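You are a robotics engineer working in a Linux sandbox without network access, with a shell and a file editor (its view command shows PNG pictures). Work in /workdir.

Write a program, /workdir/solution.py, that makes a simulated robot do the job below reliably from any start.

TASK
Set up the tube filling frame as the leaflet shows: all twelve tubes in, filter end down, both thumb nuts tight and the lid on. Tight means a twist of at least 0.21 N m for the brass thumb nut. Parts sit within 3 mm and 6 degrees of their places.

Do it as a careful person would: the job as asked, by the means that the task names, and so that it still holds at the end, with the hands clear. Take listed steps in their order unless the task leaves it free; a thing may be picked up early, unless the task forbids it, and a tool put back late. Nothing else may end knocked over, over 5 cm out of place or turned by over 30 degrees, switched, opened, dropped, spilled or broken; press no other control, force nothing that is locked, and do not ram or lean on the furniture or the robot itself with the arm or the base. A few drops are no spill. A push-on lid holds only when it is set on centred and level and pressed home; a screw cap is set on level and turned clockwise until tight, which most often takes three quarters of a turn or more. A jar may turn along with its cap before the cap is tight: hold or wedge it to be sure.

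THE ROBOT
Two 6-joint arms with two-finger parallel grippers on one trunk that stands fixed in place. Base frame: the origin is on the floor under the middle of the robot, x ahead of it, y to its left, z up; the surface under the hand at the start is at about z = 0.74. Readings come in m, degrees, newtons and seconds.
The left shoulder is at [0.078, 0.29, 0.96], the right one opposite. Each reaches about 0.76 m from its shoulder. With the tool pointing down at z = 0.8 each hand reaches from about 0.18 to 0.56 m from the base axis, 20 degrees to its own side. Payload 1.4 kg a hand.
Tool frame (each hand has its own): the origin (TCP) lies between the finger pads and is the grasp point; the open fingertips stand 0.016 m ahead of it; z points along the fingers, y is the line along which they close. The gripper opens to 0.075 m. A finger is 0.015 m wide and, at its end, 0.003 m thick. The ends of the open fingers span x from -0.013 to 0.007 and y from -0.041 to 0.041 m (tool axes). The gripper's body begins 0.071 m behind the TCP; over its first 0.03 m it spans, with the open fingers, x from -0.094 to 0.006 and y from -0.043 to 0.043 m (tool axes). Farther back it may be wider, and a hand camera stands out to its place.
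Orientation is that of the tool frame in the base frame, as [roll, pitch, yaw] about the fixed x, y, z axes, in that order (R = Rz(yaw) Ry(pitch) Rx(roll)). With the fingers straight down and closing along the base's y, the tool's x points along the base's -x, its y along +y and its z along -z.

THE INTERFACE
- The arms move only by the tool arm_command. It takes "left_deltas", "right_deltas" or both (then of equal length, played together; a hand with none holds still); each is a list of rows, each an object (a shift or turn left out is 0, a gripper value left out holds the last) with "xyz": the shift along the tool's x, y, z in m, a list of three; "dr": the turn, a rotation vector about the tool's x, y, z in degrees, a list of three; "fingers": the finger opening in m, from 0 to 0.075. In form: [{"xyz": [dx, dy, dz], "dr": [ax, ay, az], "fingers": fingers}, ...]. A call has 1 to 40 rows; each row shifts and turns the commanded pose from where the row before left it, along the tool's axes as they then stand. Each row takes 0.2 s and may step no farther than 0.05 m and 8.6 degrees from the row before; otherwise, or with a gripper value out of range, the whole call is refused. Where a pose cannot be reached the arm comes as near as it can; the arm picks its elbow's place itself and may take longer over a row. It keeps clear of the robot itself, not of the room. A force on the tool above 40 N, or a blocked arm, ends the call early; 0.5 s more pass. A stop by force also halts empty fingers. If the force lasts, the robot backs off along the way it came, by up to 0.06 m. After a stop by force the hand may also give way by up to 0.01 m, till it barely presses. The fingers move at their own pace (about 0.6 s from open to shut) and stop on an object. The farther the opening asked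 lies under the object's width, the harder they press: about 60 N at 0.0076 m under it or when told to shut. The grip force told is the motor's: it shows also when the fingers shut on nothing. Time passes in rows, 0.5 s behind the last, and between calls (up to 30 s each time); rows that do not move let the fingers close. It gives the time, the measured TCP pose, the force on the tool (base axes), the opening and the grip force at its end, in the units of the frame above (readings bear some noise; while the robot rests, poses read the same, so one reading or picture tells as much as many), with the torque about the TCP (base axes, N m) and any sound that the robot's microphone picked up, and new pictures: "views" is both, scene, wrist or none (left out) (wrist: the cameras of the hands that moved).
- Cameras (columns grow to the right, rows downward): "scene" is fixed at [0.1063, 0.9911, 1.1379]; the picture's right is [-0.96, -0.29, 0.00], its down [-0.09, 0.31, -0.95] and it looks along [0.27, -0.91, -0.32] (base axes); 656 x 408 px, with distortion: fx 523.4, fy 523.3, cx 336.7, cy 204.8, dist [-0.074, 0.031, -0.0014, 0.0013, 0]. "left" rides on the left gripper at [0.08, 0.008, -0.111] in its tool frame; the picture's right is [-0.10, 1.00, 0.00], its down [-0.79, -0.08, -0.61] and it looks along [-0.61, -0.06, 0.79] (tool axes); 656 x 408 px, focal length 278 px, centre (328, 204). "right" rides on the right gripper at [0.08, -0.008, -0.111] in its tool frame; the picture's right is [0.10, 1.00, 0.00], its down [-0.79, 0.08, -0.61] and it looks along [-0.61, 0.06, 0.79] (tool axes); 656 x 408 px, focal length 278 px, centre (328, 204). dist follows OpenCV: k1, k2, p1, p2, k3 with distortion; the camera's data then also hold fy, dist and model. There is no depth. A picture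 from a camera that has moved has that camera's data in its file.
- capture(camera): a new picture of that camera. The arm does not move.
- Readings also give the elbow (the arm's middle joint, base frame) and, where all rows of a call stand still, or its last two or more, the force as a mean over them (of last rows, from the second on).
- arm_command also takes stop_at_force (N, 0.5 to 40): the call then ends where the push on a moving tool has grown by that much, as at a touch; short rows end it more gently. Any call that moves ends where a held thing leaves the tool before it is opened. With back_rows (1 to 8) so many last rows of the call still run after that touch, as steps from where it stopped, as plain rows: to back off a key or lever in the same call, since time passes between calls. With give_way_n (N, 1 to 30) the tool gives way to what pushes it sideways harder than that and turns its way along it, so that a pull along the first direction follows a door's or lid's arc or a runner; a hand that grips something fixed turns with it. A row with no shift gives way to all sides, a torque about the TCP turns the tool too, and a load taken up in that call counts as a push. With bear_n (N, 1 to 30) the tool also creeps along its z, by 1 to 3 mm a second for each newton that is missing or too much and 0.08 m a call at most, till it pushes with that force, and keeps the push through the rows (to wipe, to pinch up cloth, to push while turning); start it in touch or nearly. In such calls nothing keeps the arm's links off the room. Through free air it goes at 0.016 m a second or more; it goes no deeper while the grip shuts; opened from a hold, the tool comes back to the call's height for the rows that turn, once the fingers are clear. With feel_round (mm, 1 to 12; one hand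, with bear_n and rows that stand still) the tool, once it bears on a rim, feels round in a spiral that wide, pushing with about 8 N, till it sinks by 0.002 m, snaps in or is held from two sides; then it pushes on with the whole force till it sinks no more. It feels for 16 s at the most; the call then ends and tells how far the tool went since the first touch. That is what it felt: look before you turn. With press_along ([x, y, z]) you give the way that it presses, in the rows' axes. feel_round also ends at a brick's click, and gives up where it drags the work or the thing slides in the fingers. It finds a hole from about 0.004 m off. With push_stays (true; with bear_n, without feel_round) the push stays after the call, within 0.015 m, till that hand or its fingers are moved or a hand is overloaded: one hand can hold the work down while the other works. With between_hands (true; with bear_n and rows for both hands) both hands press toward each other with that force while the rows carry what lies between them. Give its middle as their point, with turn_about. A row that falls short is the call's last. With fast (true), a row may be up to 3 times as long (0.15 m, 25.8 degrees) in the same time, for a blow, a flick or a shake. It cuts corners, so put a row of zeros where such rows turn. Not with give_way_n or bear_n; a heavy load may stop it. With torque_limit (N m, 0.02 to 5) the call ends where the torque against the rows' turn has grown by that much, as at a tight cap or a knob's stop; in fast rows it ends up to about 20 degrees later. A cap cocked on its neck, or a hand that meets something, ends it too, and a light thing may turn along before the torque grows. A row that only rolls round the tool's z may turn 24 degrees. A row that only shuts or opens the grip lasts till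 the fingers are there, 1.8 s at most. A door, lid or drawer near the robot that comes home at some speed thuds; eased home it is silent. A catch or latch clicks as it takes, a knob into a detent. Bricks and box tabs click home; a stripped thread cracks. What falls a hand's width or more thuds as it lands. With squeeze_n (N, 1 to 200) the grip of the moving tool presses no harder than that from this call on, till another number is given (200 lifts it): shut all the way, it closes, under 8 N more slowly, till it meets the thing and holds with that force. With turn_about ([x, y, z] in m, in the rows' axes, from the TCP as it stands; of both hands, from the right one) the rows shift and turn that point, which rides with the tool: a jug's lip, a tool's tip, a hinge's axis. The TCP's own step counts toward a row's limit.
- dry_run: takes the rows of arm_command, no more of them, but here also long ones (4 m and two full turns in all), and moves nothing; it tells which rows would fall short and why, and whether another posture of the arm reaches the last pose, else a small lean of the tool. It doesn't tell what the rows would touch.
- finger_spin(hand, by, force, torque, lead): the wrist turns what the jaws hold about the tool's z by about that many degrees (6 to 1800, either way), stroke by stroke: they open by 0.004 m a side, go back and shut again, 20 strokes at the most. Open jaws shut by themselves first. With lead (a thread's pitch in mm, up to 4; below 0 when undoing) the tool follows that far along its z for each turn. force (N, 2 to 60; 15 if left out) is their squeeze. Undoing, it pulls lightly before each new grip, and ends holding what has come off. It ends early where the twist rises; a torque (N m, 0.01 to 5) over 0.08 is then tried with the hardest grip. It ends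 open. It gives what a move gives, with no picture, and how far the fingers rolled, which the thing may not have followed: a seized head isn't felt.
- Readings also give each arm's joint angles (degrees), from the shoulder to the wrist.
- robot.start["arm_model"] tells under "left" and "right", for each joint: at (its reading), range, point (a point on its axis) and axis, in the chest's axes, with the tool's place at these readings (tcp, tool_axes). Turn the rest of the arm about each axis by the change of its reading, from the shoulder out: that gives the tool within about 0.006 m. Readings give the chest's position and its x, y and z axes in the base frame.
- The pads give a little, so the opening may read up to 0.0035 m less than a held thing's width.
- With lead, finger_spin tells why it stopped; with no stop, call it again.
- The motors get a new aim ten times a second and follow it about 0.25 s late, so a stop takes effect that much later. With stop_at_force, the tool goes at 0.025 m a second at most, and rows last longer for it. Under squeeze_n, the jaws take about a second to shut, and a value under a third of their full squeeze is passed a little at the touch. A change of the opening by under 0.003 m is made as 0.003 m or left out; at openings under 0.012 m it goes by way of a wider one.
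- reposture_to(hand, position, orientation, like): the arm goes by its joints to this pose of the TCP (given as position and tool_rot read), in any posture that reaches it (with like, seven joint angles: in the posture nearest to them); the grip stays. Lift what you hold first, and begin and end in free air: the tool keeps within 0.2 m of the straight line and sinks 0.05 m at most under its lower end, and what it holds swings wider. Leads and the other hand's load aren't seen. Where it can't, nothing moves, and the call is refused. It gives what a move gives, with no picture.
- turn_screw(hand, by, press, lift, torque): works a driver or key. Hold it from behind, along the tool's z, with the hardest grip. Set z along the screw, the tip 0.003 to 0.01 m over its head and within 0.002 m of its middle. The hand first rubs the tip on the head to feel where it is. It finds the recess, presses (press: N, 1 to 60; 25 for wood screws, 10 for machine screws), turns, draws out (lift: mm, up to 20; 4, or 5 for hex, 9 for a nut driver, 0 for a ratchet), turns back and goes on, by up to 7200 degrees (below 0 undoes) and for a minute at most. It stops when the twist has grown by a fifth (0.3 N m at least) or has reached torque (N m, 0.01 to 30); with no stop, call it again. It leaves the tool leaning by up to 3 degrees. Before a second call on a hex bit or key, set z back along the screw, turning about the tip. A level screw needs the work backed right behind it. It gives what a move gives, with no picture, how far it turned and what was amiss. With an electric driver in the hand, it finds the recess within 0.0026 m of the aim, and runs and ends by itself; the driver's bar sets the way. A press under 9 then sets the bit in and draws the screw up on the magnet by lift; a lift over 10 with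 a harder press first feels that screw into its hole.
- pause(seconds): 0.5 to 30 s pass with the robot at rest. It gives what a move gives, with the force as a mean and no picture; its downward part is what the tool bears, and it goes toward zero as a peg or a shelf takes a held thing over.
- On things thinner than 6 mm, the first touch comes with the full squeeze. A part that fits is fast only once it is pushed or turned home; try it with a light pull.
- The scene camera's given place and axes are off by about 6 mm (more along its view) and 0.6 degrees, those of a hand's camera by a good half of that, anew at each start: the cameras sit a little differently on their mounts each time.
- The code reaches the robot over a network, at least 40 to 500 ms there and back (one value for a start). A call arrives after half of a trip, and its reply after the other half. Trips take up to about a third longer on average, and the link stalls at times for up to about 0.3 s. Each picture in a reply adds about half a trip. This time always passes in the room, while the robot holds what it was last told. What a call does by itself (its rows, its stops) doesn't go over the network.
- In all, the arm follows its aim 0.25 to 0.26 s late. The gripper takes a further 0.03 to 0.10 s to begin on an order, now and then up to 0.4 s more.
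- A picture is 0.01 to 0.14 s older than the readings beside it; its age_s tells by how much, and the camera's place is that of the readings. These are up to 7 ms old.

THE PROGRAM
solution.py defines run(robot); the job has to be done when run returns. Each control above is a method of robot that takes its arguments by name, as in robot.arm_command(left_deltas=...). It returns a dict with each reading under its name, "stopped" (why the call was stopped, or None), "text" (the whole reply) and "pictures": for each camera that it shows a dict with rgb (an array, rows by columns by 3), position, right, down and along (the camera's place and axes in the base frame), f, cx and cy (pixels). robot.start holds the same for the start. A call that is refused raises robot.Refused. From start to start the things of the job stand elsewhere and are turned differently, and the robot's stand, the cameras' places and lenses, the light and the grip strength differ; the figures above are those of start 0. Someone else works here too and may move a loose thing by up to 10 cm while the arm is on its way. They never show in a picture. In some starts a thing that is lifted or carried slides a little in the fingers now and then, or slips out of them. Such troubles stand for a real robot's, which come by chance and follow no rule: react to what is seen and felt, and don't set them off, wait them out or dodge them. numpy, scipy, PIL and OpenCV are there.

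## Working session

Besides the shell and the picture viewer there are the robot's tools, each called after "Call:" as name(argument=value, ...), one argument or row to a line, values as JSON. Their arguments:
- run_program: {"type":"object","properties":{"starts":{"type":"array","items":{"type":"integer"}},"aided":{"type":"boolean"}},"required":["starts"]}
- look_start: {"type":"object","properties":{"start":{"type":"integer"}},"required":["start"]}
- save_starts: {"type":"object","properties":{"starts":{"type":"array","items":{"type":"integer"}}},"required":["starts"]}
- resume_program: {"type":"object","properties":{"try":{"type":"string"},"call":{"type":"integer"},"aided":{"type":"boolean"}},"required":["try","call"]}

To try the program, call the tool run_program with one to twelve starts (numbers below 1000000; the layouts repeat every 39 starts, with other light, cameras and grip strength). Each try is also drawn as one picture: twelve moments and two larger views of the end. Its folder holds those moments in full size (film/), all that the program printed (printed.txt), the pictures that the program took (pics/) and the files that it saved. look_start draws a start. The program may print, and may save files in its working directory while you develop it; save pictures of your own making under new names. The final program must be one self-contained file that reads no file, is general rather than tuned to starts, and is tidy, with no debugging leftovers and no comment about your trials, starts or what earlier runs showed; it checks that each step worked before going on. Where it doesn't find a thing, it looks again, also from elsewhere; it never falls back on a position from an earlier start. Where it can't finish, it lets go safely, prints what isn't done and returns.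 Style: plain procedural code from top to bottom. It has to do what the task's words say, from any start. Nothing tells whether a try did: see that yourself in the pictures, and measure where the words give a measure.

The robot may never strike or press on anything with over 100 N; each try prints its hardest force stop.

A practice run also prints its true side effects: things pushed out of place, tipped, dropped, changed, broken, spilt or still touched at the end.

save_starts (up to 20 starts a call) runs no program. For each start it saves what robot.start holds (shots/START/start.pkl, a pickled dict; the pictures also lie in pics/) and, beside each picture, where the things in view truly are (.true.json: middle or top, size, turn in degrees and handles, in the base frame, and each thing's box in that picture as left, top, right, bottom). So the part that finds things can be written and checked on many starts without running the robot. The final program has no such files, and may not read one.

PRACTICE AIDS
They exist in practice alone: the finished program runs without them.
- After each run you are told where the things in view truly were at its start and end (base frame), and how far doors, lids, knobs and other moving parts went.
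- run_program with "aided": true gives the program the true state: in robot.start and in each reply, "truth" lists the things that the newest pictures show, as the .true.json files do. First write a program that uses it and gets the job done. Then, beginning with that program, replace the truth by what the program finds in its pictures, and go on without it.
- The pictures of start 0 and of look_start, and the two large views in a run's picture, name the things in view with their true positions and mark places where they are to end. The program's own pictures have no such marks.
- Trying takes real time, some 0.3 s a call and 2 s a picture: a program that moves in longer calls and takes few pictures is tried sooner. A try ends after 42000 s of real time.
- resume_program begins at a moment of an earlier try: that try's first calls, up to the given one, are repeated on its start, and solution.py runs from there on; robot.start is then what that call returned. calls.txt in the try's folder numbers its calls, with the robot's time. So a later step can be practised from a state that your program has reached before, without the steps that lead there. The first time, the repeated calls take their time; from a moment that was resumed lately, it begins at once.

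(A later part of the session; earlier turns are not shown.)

```bash
cd /workdir; cat src/e_plan.py src/f_watch.py
```

```text
# ---------------------------------------------------------------- grasps and seats

IMPOSSIBLE = 20
WIDTH = {"base": 8, "pad": 56, "block": 56, "tray": 56, "tube": 8, "sleeve": 22, "nut": 28.5, "lid": 20}
OPENING = {"base": 32, "pad": 75, "block": 75, "tray": 75, "tube": 22, "sleeve": 40, "nut": 46, "lid": 40}
# what a part rests on in the frame, at which places and height, and how far it goes down to get there
SEATS = {
    "pad": ("base", [(0, 0)], 16, POST_TOP - 16),
    "block": ("base", [(0, 0)], 24, POST_TOP - 24),
    "tube": ("block", BLOCK_HOLES, 0, 30),
    "sleeve": ("base", [(x, 0) for x in POSTS], 54, POST_TOP - 54),
    "tray": ("base", [(0, 0)], 125, POST_TOP - 125),
    "nut": ("base", [(x, 0) for x in POSTS], 141, POST_TOP - 141),
    "lid": ("tray", [(0, 0)], 17.5, 6),
}
YAWS = np.arange(0, 360, 15)


def gripping(x, lowest, yaw, tilt, lean=0):
    """A tool pose with the pads about a point on a part's x axis, and the lower fingertip at this height."""
    pose = pointing(0, 0, 0, yaw, tilt, lean)
    tips = apply(pose, corners((-5, -39, 16), (7, 39, 16)))
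    return shift(x - 6 * pose[0, 2], -6 * pose[1, 2], lowest - tips[:, 2].min()) @ pose


def grasp_table(part):
    """The tool's poses on a part as it takes it and as it then holds it, and what each grasp costs."""
    tilts = (-8, 0, 9, 18, 27, 36, 44)
    rows = {
        "tube": [(0, 72, 0, t, 0, abs(t - 16) / 20) for t in (10, 16, 23, 30, 36, 42, 47)],
        "sleeve": [(0, 38, 0, t, 0, abs(t - 20) / 30) for t in (0, 10, 20, 30, 40, 50, 58)],
        "nut": [(0, 15.5, 0, t, 0, abs(t - 10) / 25) for t in (0, 10, 20, 30, 40, 49, 56)],
        "lid": [(0, 12.5, yaw, t, 0, t / 40) for yaw in YAWS[:12] for t in (0, 15, 30, 42, 53)],
        "pad": [(x, 1.5, 0, t, 0, abs(t) / 40 + abs(x) / 70) for x in (2, -45, -85, -115) for t in tilts],
        "block": [(x, 6 - abs(lean) / 4, 0, t, lean, abs(t) / 40 + abs(x) / 30 + abs(lean) / 8)
                  for x in (2, -25) for t in tilts for lean in (0, -8, 8, -15, 15)],
        "tray": [(x, 2.5, 0, t, lean, abs(t) / 40 + abs(x) / 30 + abs(lean) / 6)
                 for x in (0, -35) for t in tilts for lean in (0, -9, 9)],
    }[part]
    taking = np.array([gripping(*row[:5]) for row in rows])
    return taking, taking @ turn(0, -np.array(rows)[:, 4] * DEG), np.array(rows)[:, 5]


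GRASPS = {part: grasp_table(part) for part in SEATS}


def symmetries(name):
    return turn(2, (YAWS if kind(name) in ("tube", "sleeve", "nut") else np.array([0, 180])) * DEG)


def spun(name, poses, grasps):
    """Tool poses for part poses, by grasp and by the turns that leave the part the same."""
    return poses[..., None, None, :, :] @ (symmetries(name) @ grasps[:, None])


def pose_costs(hand, poses, opening=0, maps=None):
    """What tool poses cost for being near the joints' limits and, where maps are given, near to things."""
    angles = true_joints(hand, poses)
    room = joint_room(hand, angles) / DEG
    costs = np.where(room > 0, 1.5 * ramp(room, 16, 0) ** 2, IMPOSSIBLE - room / 4) + 0.15 * abs(angles[..., 4:]).sum(-1)
    if maps is not None and (room > 0).any():
        touching, near = (crowding(hand, angles[room > 0], hand_points(opening), maps, level) for level in (0, 1))
        costs[room > 0] += IMPOSSIBLE * (touching > 0) + np.minimum(near / 60, 2)
    return costs


def table_costs(hand, name, poses, grasps, maps=None):
    """The cost of taking a part from, or setting it on, these poses; by pose, grasp and turn."""
    tools = spun(name, poses, grasps)
    lifted = shift(0, 0, 30 if kind(name) == "tube" else 15) @ tools
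    return np.maximum(pose_costs(hand, tools, OPENING[kind(name)], maps), pose_costs(hand, lifted))


def seat_costs(hand, name, seats, grasps, maps=None):
    """The cost of seating a part, by seat, grasp and turn, and how far above its seat it has to be let go."""
    tools, depth = spun(name, seats, grasps), SEATS[kind(name)][3]
    drops = np.arange(0, 61, 6) if name in ("pad", "block") and maps is not None else np.array([8 * (name in TUBES)])
    costs = np.array([pose_costs(hand, shift(0, 0, drop) @ tools, OPENING[kind(name)], maps) + drop / 25
                      for drop in drops])
    return costs.min(0) + pose_costs(hand, shift(0, 0, depth + 10) @ tools), drops[costs.argmin(0)]


def free_seats(name):
    """The places in the frame that are still open to a part. For a tube, those farthest from the hand come first."""
    support, places, height, _ = SEATS[kind(name)]
    taken = [S["pose"][other][:2, 3] for other in children(support) if kind(other) == kind(name) and other != name]
    seats = np.array([shift(x, y, height) for x, y in places if all(length(spot - (x, y)) > 10 for spot in taken)])
    if kind(name) == "tube":
        distances = length((where(support) @ seats)[:, :3, 3] - SHOULDER[nearer_hand("rack")][:3, 3])
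        return seats[[distances.argmax()]]
    return seats


def seat_poses(name):
    """The free seats in the room, also where the part below isn't in the frame yet."""
    support = SEATS[kind(name)][0]
    if support == "base" or seated(support):
        return where(support) @ free_seats(name)
    return where("base") @ shift(0, 0, SEATS[support][2]) @ free_seats(name)


def seated(name):
    return S["parent"].get(name) == SEATS[kind(name)][0]


def nearer_hand(name):
    return "left" if where(name)[1, 3] > 0 else "right"


def best(costs):
    return np.unravel_index(costs.argmin(), costs.shape)


def pick_costs(name, maps):
    taking, _, costs = GRASPS[kind(name)]
    return {hand: table_costs(hand, name, where(name), taking, maps) + costs[:, None] for hand in SIDE}


def direct_plan(name):
    """The cheapest way to take a part straight to its seat: cost, hand, and the tool's pose on the part."""
    maps, (taking, holding, _) = obstacles(), GRASPS[kind(name)]
    plans = []
    for hand, picks in pick_costs(name, maps).items():
        costs = picks + seat_costs(hand, name, seat_poses(name), holding, maps)[0].min((0, 2))[:, None]
        grasp, spin = best(costs)
        plans.append((costs.min(), hand, symmetries(name)[spin] @ taking[grasp]))
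    return min(plans, key=lambda plan: plan[0])


def onward_costs(name):
    """For each hand and grasp, the cost of seating a part that has been taken."""
    _, holding, costs = GRASPS[kind(name)]
    maps = obstacles([name])
    return {hand: costs + seat_costs(hand, name, seat_poses(name), holding, maps)[0].min((0, 2)) for hand in SIDE}


def outline_points(name):
    _, _, _, _, half_x, half_y, _, _ = SOLIDS[kind(name)][0]
    return lattice((-half_x, -half_y, 0), (half_x, half_y, 0), 18)


def stage_plan(name, holds, onward, keep_clear=None):
    """The best spot on the table to set a part on: cost, hand, number of the hold, and the part's pose there.

    For each hand, holds gives the tool's poses on the held part and their costs.
    """
    taking, maps = GRASPS[kind(name)][0], obstacles([name])
    blocked = (part_heights(standing([name])) > 0) | (S["ground"] > 0)
    room = distance_from(blocked if keep_clear is None else blocked | keep_clear)
    yaws = np.arange(0, np.pi, np.pi / 18) if len(symmetries(name)) == 2 else np.zeros(1)
    spots = flat(*np.meshgrid(np.arange(200, 720, 18), np.arange(-600, 720, 24), yaws)).reshape(-1, 4, 4)
    index = cells(apply(spots, outline_points(name)))
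    gaps, inland = room[index].min(1), S["inland"][index].min(1)
    extra = 2 * ramp(gaps, 65, 15) ** 2 + 2 * ramp(inland, 30, -10) ** 2 + length(spots[:, :2, 3] - where(name)[:2, 3]) / 600
    spots, extra = (each[(gaps > 16) & (inland > (-10 if len(yaws) > 1 else 12))] for each in (spots, extra))

    def rate(chosen, maps):
        sets = [(hand, table_costs(hand, name, spots[chosen], poses, maps) + costs[:, None])
                for hand, (poses, costs) in holds.items() if len(poses)]
        takes = [(table_costs(hand, name, spots[chosen], taking[costs <= costs.min() + 4], maps).min(2)
                  + costs[costs <= costs.min() + 4]).min(1) for hand, costs in onward.items()]
        return sets, extra[chosen] + np.min([costs.min((1, 2)) for _, costs in sets], 0) + 0.5 * np.min(takes, 0)

    plans = [(np.inf, None, None, None)]
    if not len(spots) or not any(len(poses) for poses, _ in holds.values()):
        return plans[0]
    totals = rate(np.arange(len(spots)), None)[1]
    for spot in np.argsort(totals)[:150]:
        if totals[spot] + 0.5 > min(plan[0] for plan in plans):
            break
        sets, total = rate([spot], maps)
        hand, costs = min(sets, key=lambda each: each[1].min())
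        if costs.min() < IMPOSSIBLE:
            _, hold, spin = best(costs)
            plans.append((total[0], hand, hold, spots[spot] @ symmetries(name)[spin]))
    return min(plans, key=lambda plan: plan[0])


def relay_plan(name, onward, keep_clear=None):
    """The cheapest way to move a part to a better spot: cost, hand, and the tool's pose on the part."""
    (taking, holding, _), picks = GRASPS[kind(name)], pick_costs(name, obstacles())
    usable = {hand: np.argsort(costs.min(1))[:min(8, (costs.min(1) < IMPOSSIBLE).sum())] for hand, costs in picks.items()}
    holds = {hand: (holding[grasps], picks[hand].min(1)[grasps]) for hand, grasps in usable.items()}
    cost, hand, hold, _ = stage_plan(name, holds, onward, keep_clear)
    if hand is None:
        return cost, None, None
    grasp = usable[hand][hold]
    return cost, hand, symmetries(name)[picks[hand][grasp].argmin()] @ taking[grasp]


# ---------------------------------------------------------------- towing

# the height of a post's top, or of the mouth of a post hole
TOW_HEIGHT = {"base": POST_TOP, "pad": 8, "block": 30, "tray": 9}
TOW_STEP = 12


def station_costs(poses):
    """How well the frame could be put together with the base at these poses."""
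    def least(hand, x, z, tools, costs):
        return (pose_costs(hand, (poses @ shift(x, 0, z))[:, None] @ np.array(tools)) + costs).min(1)

    def either(name, *arguments):
        return np.min([least(hand, *arguments) + 3 * (hand != nearer_hand(name)) for hand in SIDE], 0)

    tilts, height = np.repeat([0, 10, 20, 27], 2), POST_TOP + 32
    along = [pointing(0, 0, 0, yaw, tilt) for yaw, tilt in zip([0, 180] * 4, tilts)]
    slants = np.repeat([8, 24, 42], 12)
    round_about = [pointing(0, 0, 0, yaw, tilt) for yaw, tilt in zip(np.tile(YAWS[::2], 3), slants)]
    costs = 2 * either("pad", 0, height, along, np.minimum(tilts, 8) / 8 + tilts / 40)
    costs += either("tray", 0, height, along, tilts / 40)
    for x in POSTS:
        costs += np.min([least(hand, x, height + 10, round_about, (slants / 30) ** 2) for hand in SIDE], 0)
        costs += least(nearer_hand("rack"), 0.7 * x, 160, round_about, abs(slants - 26) / 15)
    inland = S["inland"][cells(apply(poses, outline_points("base")))].min(1)
    gaps = distance_from(part_heights(["rack"]) > 0)[cells(apply(poses, outline_points("base")))].min(1)
    return costs + 3 * ramp(inland, 20, -25) ** 2 + 4 * ramp(gaps, 70, 10) ** 2


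def tow_poses(name):
    """Tool poses for towing, about the point towed, and their costs."""
    if name == "base":
        rows = [(-54 / np.cos(tilt * DEG), yaw, tilt) for yaw in YAWS for tilt in (12, 24, 35, 45, 55)]
        return np.array([pointing(0, 0, *row) for row in rows]), abs(np.array(rows)[:, 2] - 30) / 30
    rows = [(yaw, tilt, lean) for yaw in YAWS for tilt in (24, 34, 45) for lean in (0, -25, 25, -45, 45)]
    costs = abs(np.array(rows)[:, 1] - 36) / 30 + abs(np.array(rows)[:, 2]) / 20
    return np.array([pointing(0, 0, 0, *row) for row in rows]) @ shift(-7, 0, -16), costs


def tow_hold(name, start, end, maps):
    """The best way to hold a part while a point of it is towed: cost, hand, and the tool's pose at the start."""
    poses, costs = tow_poses(name)
    points = np.linspace(start, end, 2 + int(length(end - start) / 45))
    costs = costs + 1.2 * (1 + poses[:, :2, 2] @ unit(end - start) / length(poses[:, :2, 2]))
    tools, plans = shift(*points.T, TOW_HEIGHT[name])[:, None] @ poses, [(np.inf, None, None)]
    for hand in SIDE:
        rough = costs + pose_costs(hand, tools).max(0)
        chosen = np.argsort(rough)[:min(40, (rough < IMPOSSIBLE).sum())]
        if len(chosen):
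            fine = costs[chosen] + pose_costs(hand, tools[:, chosen], OPENING["base"] * (name == "base"), maps).max(0)
            plans.append((fine.min(), hand, tools[0, chosen[fine.argmin()]]))
    return min(plans, key=lambda plan: plan[0])


def tow_step(name, states, posts, ways):
    """Where parts (x, y, yaw) get to as the point at a post is towed a step. The base rides on its far end."""
    axes = np.c_[np.cos(states[:, 2]), np.sin(states[:, 2])]
    trail = 215 if name == "base" else 155
    yaws = states[:, 2] + np.sign(posts) * (axes[:, 0] * ways[:, 1] - axes[:, 1] * ways[:, 0]) * TOW_STEP / trail
    points = states[:, :2] + posts[:, None] * axes + TOW_STEP * ways
    return np.c_[points - posts[:, None] * np.c_[np.cos(yaws), np.sin(yaws)], yaws]


def tow_plan(name, goal_costs, proven):
    """Up to four tows that bring a part to a good pose, and the loose parts that are in their way.

    A tow is its post, its way, and the part's states along it. A plan counts once its last pose is proven.
    """
    maps = obstacles()
    loose = [other for other in children(None) if other not in (name, "rack", "base")
             and min(costs.min() for costs in pick_costs(other, maps).values()) < IMPOSSIBLE]
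    room = distance_from((part_heights(standing(loose + family(name))) > 0) | (S["ground"] > 0))
    owners = sum((distance_from(part_heights([other]) > 0) < (38 if name == "base" else 20)) << i
                 for i, other in enumerate(loose)) + np.zeros(GRID_SHAPE, int)
    tolls = np.array([sum(1.5 + (other in LONG_PARTS) for i, other in enumerate(loose) if hit >> i & 1)
                      for hit in range(1 << len(loose))])
    outline, pose = outline_points(name), where(name)
    needed = min(18, room[cells(apply(pose, outline))].min() - 1)
    least_inland = min(-15, S["inland"][cells(apply(pose, outline))].min() - 1)
    beam = [(0.0, np.r_[pose[:2, 3], heading(pose)], 0, [])]
    plans = [(goal_costs(pose[None])[0], 0, [])]
    for _ in range(4):
        origins, posts, angles = (each.ravel() for each in np.meshgrid(range(len(beam)), POSTS, YAWS * DEG))
        ways, hits = np.c_[np.cos(angles), np.sin(angles)], np.array([each[2] for each in beam])[origins]
        paths, alive, ends = [np.array([each[1] for each in beam])[origins]], np.ones(len(origins), bool), []
        reached = np.ones((2, len(origins)), bool)
        for step in range(22):
            poses = flat(*paths[-1].T)
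            points, index = (poses @ shift(posts))[:, :2, 3], cells(apply(poses, outline))
            for i, hand in enumerate(SIDE):
                away = points - SHOULDER[hand][:2, 3]
                reached[i] &= (length(away) < 715) & (length(away) > 240) & ((unit(away) * ways).sum(1) < 0.4)
            pulled = ((points - poses[:, :2, 3]) * ways).sum(1) > -45
            alive &= reached.any(0) & pulled & (room[index].min(1) > needed) & (S["inland"][index].min(1) > least_inland)
            hits = hits | np.bitwise_or.reduce(owners[index], 1) * (step > 1)
            ends += [(i, step, hits[i]) for i in np.flatnonzero(alive) if step > 1 and step % 2 == 0]
            paths.append(tow_step(name, paths[-1], posts, ways))
        if not ends:
            break
        paths, (tows, steps, hits) = np.array(paths), np.array(ends).T
        states = paths[steps, tows]
        spent = np.array([each[0] for each in beam])[origins[tows]] + 1 + steps * TOW_STEP / 300
        order = np.argsort(spent + tolls[hits])
        order = order[np.unique((states[order] / (14, 14, 0.13)).round(), axis=0, return_index=True)[1]]
        totals = spent[order] + tolls[hits[order]] + goal_costs(flat(*states[order].T))
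        ranked = [(total, i, beam[origins[tows[i]]][3] + [(posts[tows[i]], ways[tows[i]], paths[:steps[i] + 1, tows[i]])])
                  for total, i in sorted(zip(totals, order))]
        plans += [(total, hits[i], moves) for total, i, moves in ranked[:300]]
        varied = np.unique([(states[i] / (45, 45, 0.35)).round() for _, i, _ in ranked], axis=0, return_index=True)[1]
        beam = [(spent[i], states[i], hits[i], moves) for _, i, moves in (ranked[k] for k in sorted(varied)[:45])]
    return first_sound_plan(name, sorted(plans, key=lambda plan: plan[0]), loose, proven)


def tow_ends(post, path):
    return (flat(*path[[0, -1]].T) @ shift(post))[:, :2, 3]


def first_sound_plan(name, plans, loose, proven):
    """Of plans in the order of their cost, the best whose tows a hand can make."""
    spaces, holds, found = {}, {}, (np.inf, [], [])
    for cost, hit, moves in plans[:400]:
        if cost + 1 > found[0]:
            break
        blockers = [other for i, other in enumerate(loose) if hit >> i & 1]
        if hit not in spaces:
            spaces[hit] = obstacles(family(name) + blockers)
        for post, _, path in moves:
            key = (hit, post, path.tobytes())
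            if cost < found[0]:
                holds[key] = holds.get(key) or tow_hold(name, *tow_ends(post, path), spaces[hit])[0]
                cost += holds[key] / 2 if holds[key] < IMPOSSIBLE else np.inf
        if cost < found[0]:
            cost += proven(flat(*moves[-1][2][-1]) if moves else where(name), spaces[hit])
        if cost < found[0]:
            found = (cost, moves, blockers)
    return found[1:]


def fetch_plan(name):
    """Tows that bring a flat part to where a hand can take it."""
    (taking, _, own), onward = GRASPS[kind(name)], onward_costs(name)
    later = {hand: np.minimum(costs, own + 3 + min(each.min() for each in onward.values()))
             for hand, costs in onward.items()}

    def costs(poses, maps=None):
        return np.min([(table_costs(hand, name, poses, taking, maps).min(-1) + later[hand]).min(-1) for hand in SIDE], 0)

    def proven(pose, maps):
        cost = costs(pose, maps)
        return cost - costs(pose) if cost < IMPOSSIBLE else np.inf

    return tow_plan(name, costs, proven)


def swept(name, moves, margin):
    """The part of the table that a part covers along its tows, with a margin."""
    area = np.zeros(GRID_SHAPE, bool)
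    for _, _, path in moves:
        area[cells(apply(flat(*path.T), outline_points(name)))] = True
    return distance_from(area) < margin


# ---------------------------------------------------------------- keeping track of the parts

SURE = 0.6


def rest_poses(name):
    """The ways a part can lie on the table, the proper one first."""
    return [np.eye(4)]


def refit(view, name, deviations, needed=0.66):
    """Fit a part that may have shifted a little."""
    before = remember()
    loosen(name, deviations)
    if (fit(view, name, needed, search=True) or 0) >= needed:
        return True
    S.update(before)
    return False


def observe(view):
    """Correct the filter by a picture. Notes which parts it shows in their places, and which it should have shown."""
    for name in children("left") + children("right"):
        loosen(name, spread(0.25, 0.25))
    shares = fit_all(view)
    note_camera(view)
    for name, share in shares.items():
        if share is None or share >= SURE:
            continue
        pose = where(name)
        if S["parent"][name] in SIDE:
            shares[name] = float(refit(view, name, spread(4, 4)))
        elif S["parent"][name] is None and length(pose[:3, 3] - view["camera"][:3, 3]) < 520:
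            if refit(view, name, on_table(3, 4)) or share < 0.4 and detect([view], name, resting(name), pose[:2, 3], 130):
                shares.update({member: fit(view, member) for member in family(name)})
            elif share < 0.35:
                S["doubted"].add(name)
    view["shown"] = {name for name, share in shares.items() if share is not None and share >= SURE}
    view["hidden"] = {name for name, share in shares.items() if share is None}
    S["doubted"] -= view["shown"]
    return view


def resting(name):
    """How a part on the table lies, without its place and heading."""
    pose = where(name)
    return min(rest_poses(name), key=lambda rest: length(rest[2, :3] - pose[2, :3]))


def viewpoint(hand, points, owners, across):
    """A free pose from which this hand's camera has these points near and in plain sight, and its cost.

    It looks across a given direction if it can, and stays where it is unless another place is clearly better.
    """
    random, maps, count = S["random"], obstacles(), 1500
    centre, shoulder = points.mean(0), SHOULDER[hand][:3, 3]
    azimuth = np.arctan2(*(centre - shoulder)[1::-1]) / DEG
    poses = pointing(0, 0, 0, azimuth + random.uniform(-85, 85, count), random.uniform(-25, 50, count))
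    rays = unit(np.c_[random.uniform((-0.8, -0.55), (0.8, -0.12), (count, 2)), np.ones(count)])
    poses[:, :3, 3] = centre - apply(poses @ S["mount"][hand], (rays * random.uniform(200, 520, (count, 1)))[:, None])[:, 0]
    poses[0] = tool(hand)
    cameras, angles = poses @ S["mount"][hand], true_joints(hand, poses)
    local, sights = apply(inverse(cameras), points), centre - cameras[:, :3, 3]
    right, down = (local[..., :2] / np.maximum(local[..., 2:], 1)).transpose(2, 0, 1)
    framed = (abs(right) < 1.1) & (down > -0.68) & (down < np.minimum(0.7 * abs(right) - 0.1, 0.4))
    costs = length(sights) / 100 + 8 * (1 - framed.mean(1)) + pose_costs(hand, poses) + 0.3 * length(angles - angles[0])
    if across is None:
        costs += random.uniform(0, 0.7, count) + 3 * (length(poses[:, :3, 3] - poses[0, :3, 3]) < 30)
    else:
        costs += 5 * (unit(sights) @ unit(across)) ** 2 - 0.7 * (np.arange(count) == 0)
    chosen = np.argsort(costs)[:400]
    chosen = chosen[(costs[chosen] < IMPOSSIBLE) & (arm_gap(hand, angles[chosen]) > 75 - 12 * (chosen == 0))]
    chosen = chosen[(crowding(hand, angles[chosen], hand_points(0), maps, 2) == 0) | (chosen == 0)][:40]
    centres, found = balls(OTHER[hand], angles_now(OTHER[hand])), [(np.inf, None)]
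    for i in chosen:
        sight = np.linspace(cameras[i, :3, 3], points, 15)[:-2]
        covered = (length(sight[:, :, None] - centres) < 0.8 * BALL_RADII).any((0, 2))
        faces = occluders(cameras[i])
        faces = [each[~np.isin(faces[2] // 10, [PARTS.index(name) for name in owners])] for each in faces]
        covered |= hidden(faces, local[i], np.full(len(points), -1))
        found.append((costs[i] + 8 * covered.mean(), poses[i]))
    return min(found, key=lambda each: each[0])


def look_at(points, owners=(), hands=SIDE, across=None):
    """Take a picture of some points with the free hand that sees them better."""
    options = [(*viewpoint(hand, points, owners, across), hand) for hand in hands if not children(hand)]
    _, pose, hand = min(options, key=lambda option: option[0])
    if pose is None:
        raise RuntimeError("no place to look from")
    return observe(picture(hand) if np.allclose(pose, tool(hand)) else travel(hand, pose, 0, look=True))


def look_at_part(name, hands=SIDE):
    return look_at(apply(where(name), part_points(name)[::11]), family(name), hands)


def forget(name):
    for member in family(name)[::-1]:
        S["last"][member] = where(member)[:3, 3]
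        del S["pose"][member], S["parent"][member]
        S["doubted"].discard(member)


def search(name):
    """Find a part that isn't where it was thought to be: near its last place first, then all over the table."""
    centre, views = S["last"].get(name, np.array([480.0, 50, 0])), []
    for radius in (60, 110, 110, 160, 220, 300, 700, 700, 700, 700, 700, 700):
        spots = GRID[::10, ::10][(S["inland"][::10, ::10] > 0)]
        spots = spots[length(spots[:, :2] - centre[:2]) < max(radius, length(spots[:, :2] - centre[:2]).min() + 60)]
        middle = spots[S["random"].integers(len(spots))] if radius > 150 else spots.mean(0)
        views = views[-5:] + [look_at(spots[length(spots - middle) < 120])]
        for rest in rest_poses(name):
            if len(views) > 1 and detect(views, name, rest, centre[:2], radius + 60):
                S["doubted"].discard(name)
                return
    raise RuntimeError(f"the {kind(name)} is nowhere to be seen")


def locate(name):
    """Make sure of where a part on the table is."""
    for _ in range(2):
        if name in look_at_part(name)["shown"]:
            return
    if children(name):
        S["last"][name] = where(name)[:3, 3]
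    else:
        forget(name)
    search(name)


def clear_doubts():
    for name in [name for name in PARTS if name not in S["pose"]]:
        search(name)
    while S["doubted"]:
        locate(S["doubted"].pop())
```

```bash
cd /workdir; cat src/g_job.py src/h_end.py; cat dev/harness.py
```

```text
# ---------------------------------------------------------------- handling

SQUEEZE = {"base": 200, "pad": 200, "block": 200, "tray": 200, "tube": 22, "sleeve": 20, "nut": 20, "lid": 20}


def make_room(hand, poses):
    """Park the other hand if it is near these poses."""
    angles = true_joints(hand, np.array(poses))
    if arm_gap(hand, np.vstack([line(angles_now(hand), angles[0]), angles])).min() < 100:
        park(OTHER[hand])


def approach(hand, name, offset, opening):
    """Go over a pose given on a part, and look. Gives whether the part is still as it was thought to be."""
    expected, root = where(name), S["parent"][name] or name
    make_room(hand, [expected @ offset])
    view = observe(travel(hand, above(hand, expected @ offset, opening), opening, look=True))
    if not view["shown"] & {name, root}:
        locate(root)
    points = part_points(name)
    return length(apply(where(name), points) - apply(expected, points)).max() < 8


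def come_down(hand, goal, within=1.2, heights=(12,)):
    travel(hand, shift(0, 0, heights[0]) @ goal)
    for height, lower in zip(heights, heights[1:] + (0,)):
        settle(hand, shift(0, 0, height) @ goal, within=within)
        slide(hand, shift(0, 0, lower) @ goal, 6, rest=2)


def grip(hand, name, firmly=False):
    """Shut the fingers, and check by their opening that the part is between them."""
    set_fingers(hand, 0, 6, squeeze_n=200 if firmly else SQUEEZE[kind(name)])
    if not -4.5 < S["opening"][hand] - WIDTH[kind(name)] < 3:
        gap = S["opening"][hand]
        set_fingers(hand, OPENING[kind(name)], 4)
        raise RuntimeError(f"the fingers met {gap:.0f} mm instead of the {kind(name)}")


def pick(hand, name, grasp):
    """Take a part and lift it clear. Gives whether it was still there to be taken."""
    if not approach(hand, name, grasp, OPENING[kind(name)]):
        return False
    come_down(hand, where(name) @ grasp, heights=(30, 8) if kind(name) in ("tube", "sleeve") else (14,))
    grip(hand, name)
    held = inverse(tool(hand)) @ where(name)
    held[1, 3] -= (held @ grasp)[1, 3]
    lean = abs(np.arcsin(grasp[2, 1])) / DEG
    set_pose(name, hand, tool(hand) @ held, spread((1, 1, 1 + lean), (1, 0.7 + lean / 4, 1)), tool(hand))
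    slide(hand, shift(0, 0, 30 if kind(name) == "tube" else 15) @ tool(hand), 8, afresh=MASS[kind(name)] > 0.1)
    check_hold(hand, name, travel(hand, above(hand, tool(hand), S["opening"][hand]), look=True))
    return True


def check_hold(hand, name, view):
    """Check by the opening and by a picture that a part is in the hand; in doubt, the other hand has a look."""
    if S["opening"][hand] < WIDTH[kind(name)] - 5:
        raise RuntimeError(f"the {kind(name)} has slipped out")
    if name not in observe(view)["shown"] | view["hidden"] and name not in look_at_part(name)["shown"]:
        raise RuntimeError(f"the {kind(name)} doesn't sit in the hand as it should")
    return view


def let_go(hand, name, parent, pose, deviations):
    """Open the fingers, draw back, and look whether the part is at this pose."""
    set_fingers(hand, OPENING[kind(name)] - 3 * (kind(name) == "tube"), 4)
    set_pose(name, parent, pose, deviations)
    view = observe(travel(hand, above(hand, tool(hand), S["opening"][hand]), look=True))
    for _ in range(2):
        if name not in view["shown"]:
            view = look_at_part(name)
    if name not in view["shown"]:
        forget(name)
        raise RuntimeError(f"the {kind(name)} isn't where it was let go")


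def put_on_table(hand, name, onward, keep_clear=None):
    _, _, _, spot = stage_plan(name, {hand: (inverse(S["pose"][name])[None], np.zeros(1))}, onward, keep_clear)
    if spot is None:
        raise RuntimeError(f"no room to set the {kind(name)} down")
    goal = spot @ inverse(S["pose"][name])
    make_room(hand, [goal])
    check_hold(hand, name, travel(hand, above(hand, goal, S["opening"][hand]), look=True))
    goal = spot @ inverse(S["pose"][name])
    come_down(hand, shift(0, 0, -1.5) @ goal, 1.5)
    pose = where(name)
    let_go(hand, name, None, flat(pose[0, 3], pose[1, 3], heading(pose)), on_table(2, 2))


def hole_points(name):
    """The points of a part that have to meet a post or a hole."""
    return np.array([(x, 0.0, 0.0) for x in (POSTS if name in LONG_PARTS + ("lid",) else (0,))])


def seat_errors(name, seat):
    """How far a held part's hole points are from its seat: sideways and upward."""
    misses = apply(where(name), hole_points(name)) - apply(where(SEATS[kind(name)][0]) @ seat, hole_points(name))
    return length(misses[:, :2]).max(), misses[:, 2].max()


def line_up(hand, name, seat, height, nudge):
    """Bring a held part over its seat, by pictures of both hands."""
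    for attempt in range(5):
        goal = shift(*nudge, height) @ where(SEATS[kind(name)][0]) @ seat @ inverse(S["pose"][name])
        if settle(hand, goal, S["pose"][name][:3, 3], 0.7, 0.5 if len(hole_points(name)) > 1 else 1.2) and attempt > 0:
            return
        if attempt < 4:
            check_hold(hand, name, picture(hand))
        if attempt == 0:
            watch_over(hand, name, seat)


def watch_over(hand, name, seat):
    """Look at a held part and its seat with the other hand, across the line of sight of the hand that holds it."""
    support, _, _, depth = SEATS[kind(name)]
    heights = (-75, -35, 0, 20) if name in LONG_PARTS else (-5, 5, 15, 25, 35)
    points = apply(where(support) @ seat, np.vstack([hole_points(name) + (0, 0, depth + z) for z in heights]))
    across = points.mean(0) - (tool(hand) @ S["mount"][hand])[:3, 3]
    view = look_at(points, ("base", support, name), [OTHER[hand]], across)
    if not view["shown"] & {"base", support}:
        locate("base")
    return view


def thread(hand, name, seat):
    """Start a held part onto its posts or into its hole; where it stands on the edge, lift it and try beside."""
    depth = SEATS[kind(name)][3]
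    push = min(depth + 1, 12 if name in LONG_PARTS else 9)
    lead = S["lead"].setdefault((hand, kind(name)), 0.4 * unit((where(name) - SHOULDER[hand])[:2, 3]))
    for attempt in range(12):
        nudge = 0.4 * np.sqrt(max(attempt - 2, 0)) * np.array([np.cos(2.4 * attempt), np.sin(2.4 * attempt)])
        line_up(hand, name, seat, depth + 3.5, nudge + lead)
        sink = seat_errors(name, seat)[1] - depth + push
        view = slide(hand, shift(0, 0, -sink) @ tool(hand), 2.5, rest=2, look=True)
        loosen(name, spread(1.5, 1.5), tool(hand))
        check_hold(hand, name, view)
        watch_over(hand, name, seat)
        sideways, height = seat_errors(name, seat)
        if sideways < 2.5 and height < depth - 0.55 * push:
            lead *= 0.9
            return
        lead[:] = np.clip(lead - 0.3 * (where(name) - where(SEATS[kind(name)][0]) @ seat)[:2, 3].clip(-2, 2), -1.5, 1.5)
        slide(hand, shift(0, 0, depth + 6 - height) @ tool(hand), 4, afresh=True)
        loosen(name, spread(1, 1), tool(hand))
    raise RuntimeError(f"the {kind(name)} doesn't go onto its place")


def put_in_frame(hand, name):
    """Seat a held part. Gives False if this hold doesn't allow it."""
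    support, _, _, depth = SEATS[kind(name)]
    costs, drops = seat_costs(hand, name, seat_poses(name), inverse(S["pose"][name])[None], obstacles())
    if costs.min() >= IMPOSSIBLE:
        return False
    place, _, spin = best(costs)
    seat, drop = free_seats(name)[place] @ symmetries(name)[spin], drops[best(costs)]

    def goal(height):
        return shift(0, 0, height) @ where(support) @ seat @ inverse(S["pose"][name])

    make_room(hand, [goal(0), goal(depth)])
    view = check_hold(hand, name, travel(hand, above(hand, goal(depth + 8), S["opening"][hand]), look=True))
    if not view["shown"] & {"base", support}:
        watch_over(hand, name, seat)
    travel(hand, goal(depth + 8))
    thread(hand, name, seat)
    slide(hand, shift(0, 0, drop - 1 - seat_errors(name, seat)[1]) @ tool(hand), 5, stop_at_force=28)
    let_go(hand, name, support, where(support) @ seat, spread(0.8 if kind(name) == "tube" else 0.3, (0.4, 0.4, 1.5)))
    return True


def tow(name, post, way, path):
    """Tow a flat part by a fingertip in its post hole, or the base by its post."""
    start, end = tow_ends(post, path)
    _, hand, hold = tow_hold(name, start, end, obstacles(family(name)))
    if hand is None:
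        raise RuntimeError(f"no hand can tow the {kind(name)}")
    hold = inverse(where(name)) @ hold
    make_room(hand, [shift(*(end - start)) @ where(name) @ hold])
    if not approach(hand, name, shift(0, 0, 6) @ hold, OPENING["base"] * (name == "base")):
        return
    begin_at = where(name) @ hold
    if name == "base":
        come_down(hand, begin_at)
        grip(hand, name)
        haul(hand, end - start, (0, 0, 8.5), 3)
        set_fingers(hand, OPENING["base"], 4)
    else:
        come_down(hand, shift(*-way, 2) @ begin_at, 0.8, (5,))
        slide(hand, shift(*begin_at[:2, 3] - way - tool(hand)[:2, 3], -9) @ tool(hand), 3)
        haul(hand, end - start + 3 * way, (*3 * way, -3), 0)
        slide(hand, shift(0, 0, 22) @ tool(hand), 6, afresh=True)
    set_pose(name, None, flat(*path[-1]), on_table(8, 14))
    view = observe(travel(hand, above(hand, tool(hand), S["opening"][hand]), look=True))
    if name not in view["shown"]:
        locate(name)


def haul(hand, stretch, force, rise):
    """Push with a force, and with it walk the hand over a level stretch."""
    start, distance = tool(hand), length(stretch)
    bear(hand, np.array(force))
    for _ in range(int(distance / 20) + 8):
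        gone = (tool(hand) - start)[:2, 3] @ unit(stretch)
        if gone > distance - 5 or length(S["reply"][hand + "_contact_force"]) > 30:
            break
        goal = shift(*min(1, (gone + 25) / distance) * stretch, rise) @ start
        if not rise:
            goal[2, 3] = tool(hand)[2, 3]
        slide(hand, goal, 8, rest=0)
    if rise:
        slide(hand, shift(0, 0, start[2, 3] - tool(hand)[2, 3]) @ tool(hand), 8, rest=0)
    bear(hand, np.zeros(3))


def tow_or_clear(name, moves, blockers):
    """Take the first step of a plan of tows: set aside what is in its way, else tow."""
    if not blockers:
        return tow(name, *moves[0])
    other = blockers[0]
    keep_clear = swept(name, moves, 60 if name == "base" else 25)
    onward = onward_costs(other) if name != "base" else {hand: GRASPS[kind(other)][2] for hand in SIDE}
    _, hand, grasp = relay_plan(other, onward, keep_clear)
    if hand is None:
        raise RuntimeError(f"the {kind(other)} can't be set aside")
    if pick(hand, other, grasp):
        put_on_table(hand, other, onward, keep_clear)


def station_base():
    """One step toward having the base where the hands can work on it. Gives whether it is there."""
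    moves, blockers = tow_plan("base", station_costs, lambda pose, maps: 0)
    if moves:
        tow_or_clear("base", moves, blockers)
    return not moves


def advance(name):
    """One step toward having a part in the frame. Gives whether it is there."""
    hand = carrier(name)
    if hand:
        if not put_in_frame(hand, name):
            put_on_table(hand, name, onward_costs(name))
        return seated(name)
    cost, hand, grasp = direct_plan(name)
    if cost >= IMPOSSIBLE:
        _, hand, grasp = relay_plan(name, onward_costs(name))
    if hand:
        pick(hand, name, grasp)
    elif name in LONG_PARTS:
        moves, blockers = fetch_plan(name)
        if not moves:
            raise RuntimeError(f"the {name} is out of reach")
        tow_or_clear(name, moves, blockers)
    else:
        raise RuntimeError(f"the {kind(name)} is out of reach")
    return False


def recover():
    """After a mishap: give up what has left the fingers, and bring both hands into free air."""
    for hand in SIDE:
        for name in children(hand):
            if S["opening"][hand] < WIDTH[kind(name)] - 5 or "left the tool" in (S["reply"]["stopped"] or ""):
                forget(name)
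        if not children(hand) and 3 < S["opening"][hand] < 60 and S["reply"][hand + "_finger_force"] > 3:
            set_fingers(hand, S["opening"][hand] + 12, 4)
        travel(hand, above(hand, tool(hand), S["opening"][hand]))


def persist(step, *arguments):
    """Repeat a step till it tells that it is done, recovering from mishaps."""
    mishaps, shaken = 0, False
    for _ in range(24):
        try:
            if shaken:
                shaken = recover()
            clear_doubts()
            if step(*arguments):
                return
        except RuntimeError as mishap:
            print("Trying again:", mishap)
            mishaps, shaken = mishaps + 1, True
            if mishaps > 4:
                raise
    raise RuntimeError("the work doesn't come to an end")


def next_tube():
    shoulder = SHOULDER[nearer_hand("rack")][:3, 3]
    return min((name for name in TUBES if not seated(name)), key=lambda name: length(where(name)[:3, 3] - shoulder))


# ---------------------------------------------------------------- nuts, lid and the whole job

TRAY_PLATE, PITCH, STROKE_OPENING, TWIST = 9, 1.25, 39, 0.28


def stroke_plan(name):
    """The longest clockwise turn that a hand can give a nut: its cost, the hand, and the tool's poses about the nut."""
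    maps, centre, plans = obstacles([name]), shift(*where(name)[:3, 3]), [(np.inf, None, None)]
    for hand, tilt in itertools.product(SIDE, (0, 8, 16, 25, 35)):
        azimuth = np.arctan2(*(centre - SHOULDER[hand])[1::-1, 3])
        tools = turn(2, azimuth + np.arange(100, -101, -5) * DEG) @ gripping(0, 16.5, 0, tilt)
        good = ((pose_costs(hand, centre @ tools, STROKE_OPENING, maps) < IMPOSSIBLE)
                & (joint_room(hand, true_joints(hand, centre @ tools)) > 3 * DEG))
        longest = max(np.split(np.arange(len(good)), np.flatnonzero(~good)), key=len)[1:]
        if len(longest) > 6:
            plans.append((30 / len(longest) + tilt / 40, hand, tools[longest]))
    return min(plans, key=lambda plan: plan[0])


def nut_gap(name):
    return (where(name) - where("tray"))[2, 3] - TRAY_PLATE


def stroke(hand, name, tools, firmly):
    """Grip a nut and turn it. Gives how far the hand turned, and whether the twist stopped it.

    A light grip slips once the nut is down. A firm one turns slowly, so that the stop comes in time.
    """
    def sweep(some):
        return [np.vstack([angles_now(hand), true_joints(hand, shift(*where(name)[:3, 3]) @ some)])]

    settle(hand, shift(*where(name)[:3, 3]) @ tools[0], within=1.2)
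    grip(hand, name, firmly)
    tight, start = False, tool(hand)
    try:
        follow(hand, sweep(tools[1:]), 2.5 if firmly else 40, torque_limit=TWIST)
    except RuntimeError:
        tight = firmly and "torque" in (S["reply"]["stopped"] or "")
    set_fingers(hand, STROKE_OPENING, 3)
    turned = (heading(start) - heading(tool(hand)) + 0.5) % (2 * np.pi) - 0.5
    S["pose"][name][2, 3] -= np.clip(nut_gap(name), 0, PITCH * max(turned, 0) / (2 * np.pi))
    loosen(name, spread(0, (0, 0, 0.5)))
    observe(follow(hand, sweep(tools[max(0, int(turned / (5 * DEG)) - 1)::-1]), look=True, rest=2))
    return turned, tight


def tighten(name):
    """Screw a nut down. Gives whether it is tight on the tray."""
    _, hand, tools = stroke_plan(name)
    if hand is None:
        raise RuntimeError("no hand can turn the nut")
    first = shift(*where(name)[:3, 3]) @ tools[0]
    make_room(hand, shift(*where(name)[:3, 3]) @ tools)
    if not approach(hand, name, inverse(where(name)) @ first, STROKE_OPENING):
        return False
    come_down(hand, shift(*where(name)[:3, 3]) @ tools[0])
    left = np.inf
    while left > 0:
        left = min(left, 2 * np.pi * (nut_gap(name) / PITCH + 0.6)) - max(0.5, stroke(hand, name, tools, False)[0])
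    for _ in range(2 + 60 // len(tools)):
        if stroke(hand, name, tools, True)[1] and nut_gap(name) < 2:
            travel(hand, above(hand, tool(hand), STROKE_OPENING))
            return True
    raise RuntimeError("the nut doesn't come tight")


def assemble(done):
    """Do the leaflet's steps, and note each one that is done."""
    if "survey" not in done:
        survey()
        done.append("survey")
    for step in STEPS[len(done):]:
        if step == "base":
            persist(station_base)
        elif step.startswith("tight"):
            persist(tighten, step[6:])
        else:
            persist(advance, next_tube() if kind(step) == "tube" else step)
        done.append(step)


STEPS = ["survey", "base", "pad", "block"] + TUBES + SLEEVES + ["tray"] + NUTS + ["tight " + n for n in NUTS] + ["lid"]


def run(robot):
    begin(robot)
    done = []
    try:
        assemble(done)
    except RuntimeError as mishap:
        print("Giving up:", mishap, "- not done:", ", ".join(STEPS[len(done):]))
    for hand in SIDE:
        park(hand)
"""dev wrapper: logs calls, snapshots the state at each picture, traces functions"""
import pickle,shutil,time,sys,importlib.util,traceback,numpy as np,cv2,os,glob
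np.set_printoptions(precision=1,suppress=True,linewidth=200)
TRUE={'filling frame base':'base','red rubber pad':'pad','white tube block':'block','black sleeve':'sleeve','cork-tipped tube':'tube','funnel tray':'tray','yellow lid':'lid','brass thumb nut':'nut','wooden tube rack':'rack'}
class Proxy:
    def __init__(s,robot,m): s.r=robot;s.m=m;s.n=0;s.start=robot.start;s.Refused=robot.Refused;s.f=open('log.pkl','wb');s.t=0
    def __getattr__(s,k):
        def call(**a):
            r=getattr(s.r,k)(**a);s.n+=1;s.t=r.get('time_s',s.t)
            pickle.dump(dict(n=s.n,call=k,args=a,reply={x:y for x,y in r.items() if x not in('pictures','arm_model')},aim=dict(s.m.S['aim']),slack=dict(s.m.S['slack'])),s.f);s.f.flush()
            odd=[l for l in r.get('text','').split('\n') if l and not l.startswith(('left_','right_','chest','time_s','taken','truth','stops so far')) and 'joints allow' not in l and 'picture' not in l and 'camera' not in l]
            if odd: s.m.trace('  !',' | '.join(odd).replace('(the readings are from after the stop); the commanded pose is now the measured one','')[:200])
            return r
        return call
def state(m): 
    S=m.S;return {k:(S[k].astype(np.float32) if k=='cov' else S[k]) for k in S if k not in('robot','fits','ground','inland','chances','reply','views')}
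def brief(a):
    if isinstance(a,np.ndarray):
        if a.shape==(4,4): return f'<{a[0,3]:.0f},{a[1,3]:.0f},{a[2,3]:.0f}>'
        return np.array2string(a,precision=1) if a.size<5 else f'#{len(a)}'
    if isinstance(a,dict): return '{}' if 'shown' not in a else ''
    if isinstance(a,(list,tuple)): return '('+','.join(brief(x) for x in a[:4])+')'
    if callable(a): return getattr(a,'__name__','f')
    if isinstance(a,(float,np.floating)): return f'{a:.1f}'
    return str(a)
TRACED='persist pick put_in_frame put_on_table tow haul thread let_go locate search tighten stroke watch_over recover grip forget detect tow_or_clear'.split()
def load(robot,src='/workdir/dev/main.py'):
    shutil.copy(src,'main_used.py');sp=importlib.util.spec_from_file_location('main','main_used.py');m=importlib.util.module_from_spec(sp);sp.loader.exec_module(m)
    P=Proxy(robot,m);tf=open('trace.txt','w');os.makedirs('snap',exist_ok=True);os.makedirs('ck',exist_ok=True);m.count=0;depth=[0]
    def trace(*a): print(f'c{P.n} p{m.count} t{P.t:.0f}',' '*depth[0],*a,file=tf,flush=True)
    m.trace=trace;mv=m.make_view
    def make_view(hand,pic):
        m.count+=1;cv2.imwrite(f'snap/{m.count:03d}.png',pic['rgb'][...,::-1])
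        pickle.dump(dict(S=state(m),hand=hand,call=P.n,pic={k:v for k,v in pic.items() if k!='rgb'},truth=m.S['reply'].get('truth')),open(f'snap/{m.count:03d}.pkl','wb'))
        return mv(hand,pic)
    m.make_view=make_view;mt=m.map_table
    def map_table(v):
        mt(v);np.savez_compressed('table.npz',**{k:m.S[k].astype(np.float16) for k in('ground','inland','chances')})
    m.map_table=map_table
    def wrap(name):
        f=getattr(m,name)
        def g(*a,**k):
            if name=='detect' and not m.S.get('surveyed'): return f(*a,**k)
            trace(name,*[brief(x) for x in a]);depth[0]+=1
            if name=='persist': m.S['surveyed']=1;pickle.dump(dict(S=state(m),done=list(m.done)),open(f'ck/{P.n}.pkl','wb'))
            try: r=f(*a,**k)
            except RuntimeError as e:
                if not getattr(e,'told',0): trace('RAISE',str(e)[:70]);e.told=1
                raise
            finally: depth[0]-=1
            if name in('grip','haul','stroke'): h=a[0];R=m.S['reply'];trace(' =',r,f"open {m.S['opening'][h]:.1f} {'grip' if name=='grip' else 'G'} {R[h+'_finger_force']} F",R[h+'_contact_force'],'T',R[h+'_torque'])
            if name=='detect': trace(' =',round(r,2))
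            return r
        g.__name__=name;setattr(m,name,g)
    for n in TRACED:
        if hasattr(m,n): wrap(n)
    ob=m.observe
    def observe(v):
        r=ob(v);sh=lambda s:' '.join(sorted(n.replace(' ','').replace('tube','t').replace('sleeve','s') for n in s))
        bad=set(m.S['pose'])-v['shown']-v['hidden'];held=''
        for h in m.SIDE:
            for n in m.children(h):
                held+=f" held {n} {'ok' if n in v['shown'] else 'hid' if n in v['hidden'] else 'BAD'} {brief(m.where(n)[:3,3])}"
        trace(' see',v['hand'][0],len(v['shown']),'bad:',sh(bad),held);return r
    m.observe=observe
    se=m.seat_errors
    def seat_errors(name,seat):
        r=se(name,seat);h=m.carrier(name);k=m.kind(name);d=m.where(name)[:3,3]-(m.where(m.SEATS[k][0])@seat)[:3,3]-(0,0,m.SEATS[k][3])
        rad=m.unit((m.where(name)-m.SHOULDER[h])[:3,3]*(1,1,0));B=np.array([rad,np.cross((0,0,1),rad),(0,0,1)])
        trace(' err',k,B@d,f'side {r[0]:.1f} top {r[1]-m.SEATS[k][3]:.1f}','F',(B@m.S['reply'][h+'_contact_force']));return r
    m.seat_errors=seat_errors
    m.done=[]
    if os.environ.get('SKIPLOST','1')=='1':
        srch=m.search
        def search(name):
            if m.kind(name)!='tube': return srch(name)
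            trace('LOST',name);m.set_pose(name,'block',m.where('block')@m.shift(0,-300,-900),m.spread(.1,.1))
        m.search=search
    return m,P
def save(m,name='end.pkl'): pickle.dump(state(m),open(name,'wb'))
def restore(m,P,run,call):
    d=pickle.load(open(f'/workdir/runs/{run}/ck/{call}.pkl','rb'));m.S.clear();m.S.update(d['S']);m.S.setdefault('lead',{});m.S.update(robot=P,fits={},cov=m.S['cov'].astype(float))
    shutil.copy(f'/workdir/runs/{run}/table.npz','table.npz');m.S.update({k:v.astype(np.float32) for k,v in np.load('table.npz').items()})
    m.note_readings(P.start);m.done[:]=d['done'];P.n=call
def job(robot,upto=None,resume=None,before=None,tubes=12):
    m,P=load(robot)
    if resume: restore(m,P,*resume)
    else: m.begin(P)
    if upto: m.STEPS=m.STEPS[:m.STEPS.index(upto)+1]
    m.STEPS=[x for x in m.STEPS if x not in m.TUBES[tubes:]]
    m.print=lambda *a:m.trace('PRINT',' '.join(map(str,a))[:50])
    try:
        if before: before(m,P)
        m.assemble(m.done)
    except RuntimeError as e: print('FAILED',e)
    except Exception: print(traceback.format_exc()[-900:])
    save(m);print('done to',m.done[-1:],P.n,'calls',round(P.t),'s',round(time.process_time()),'cpu',sum('Trying' in l for l in open('trace.txt')),'retries')
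    return m,P
```

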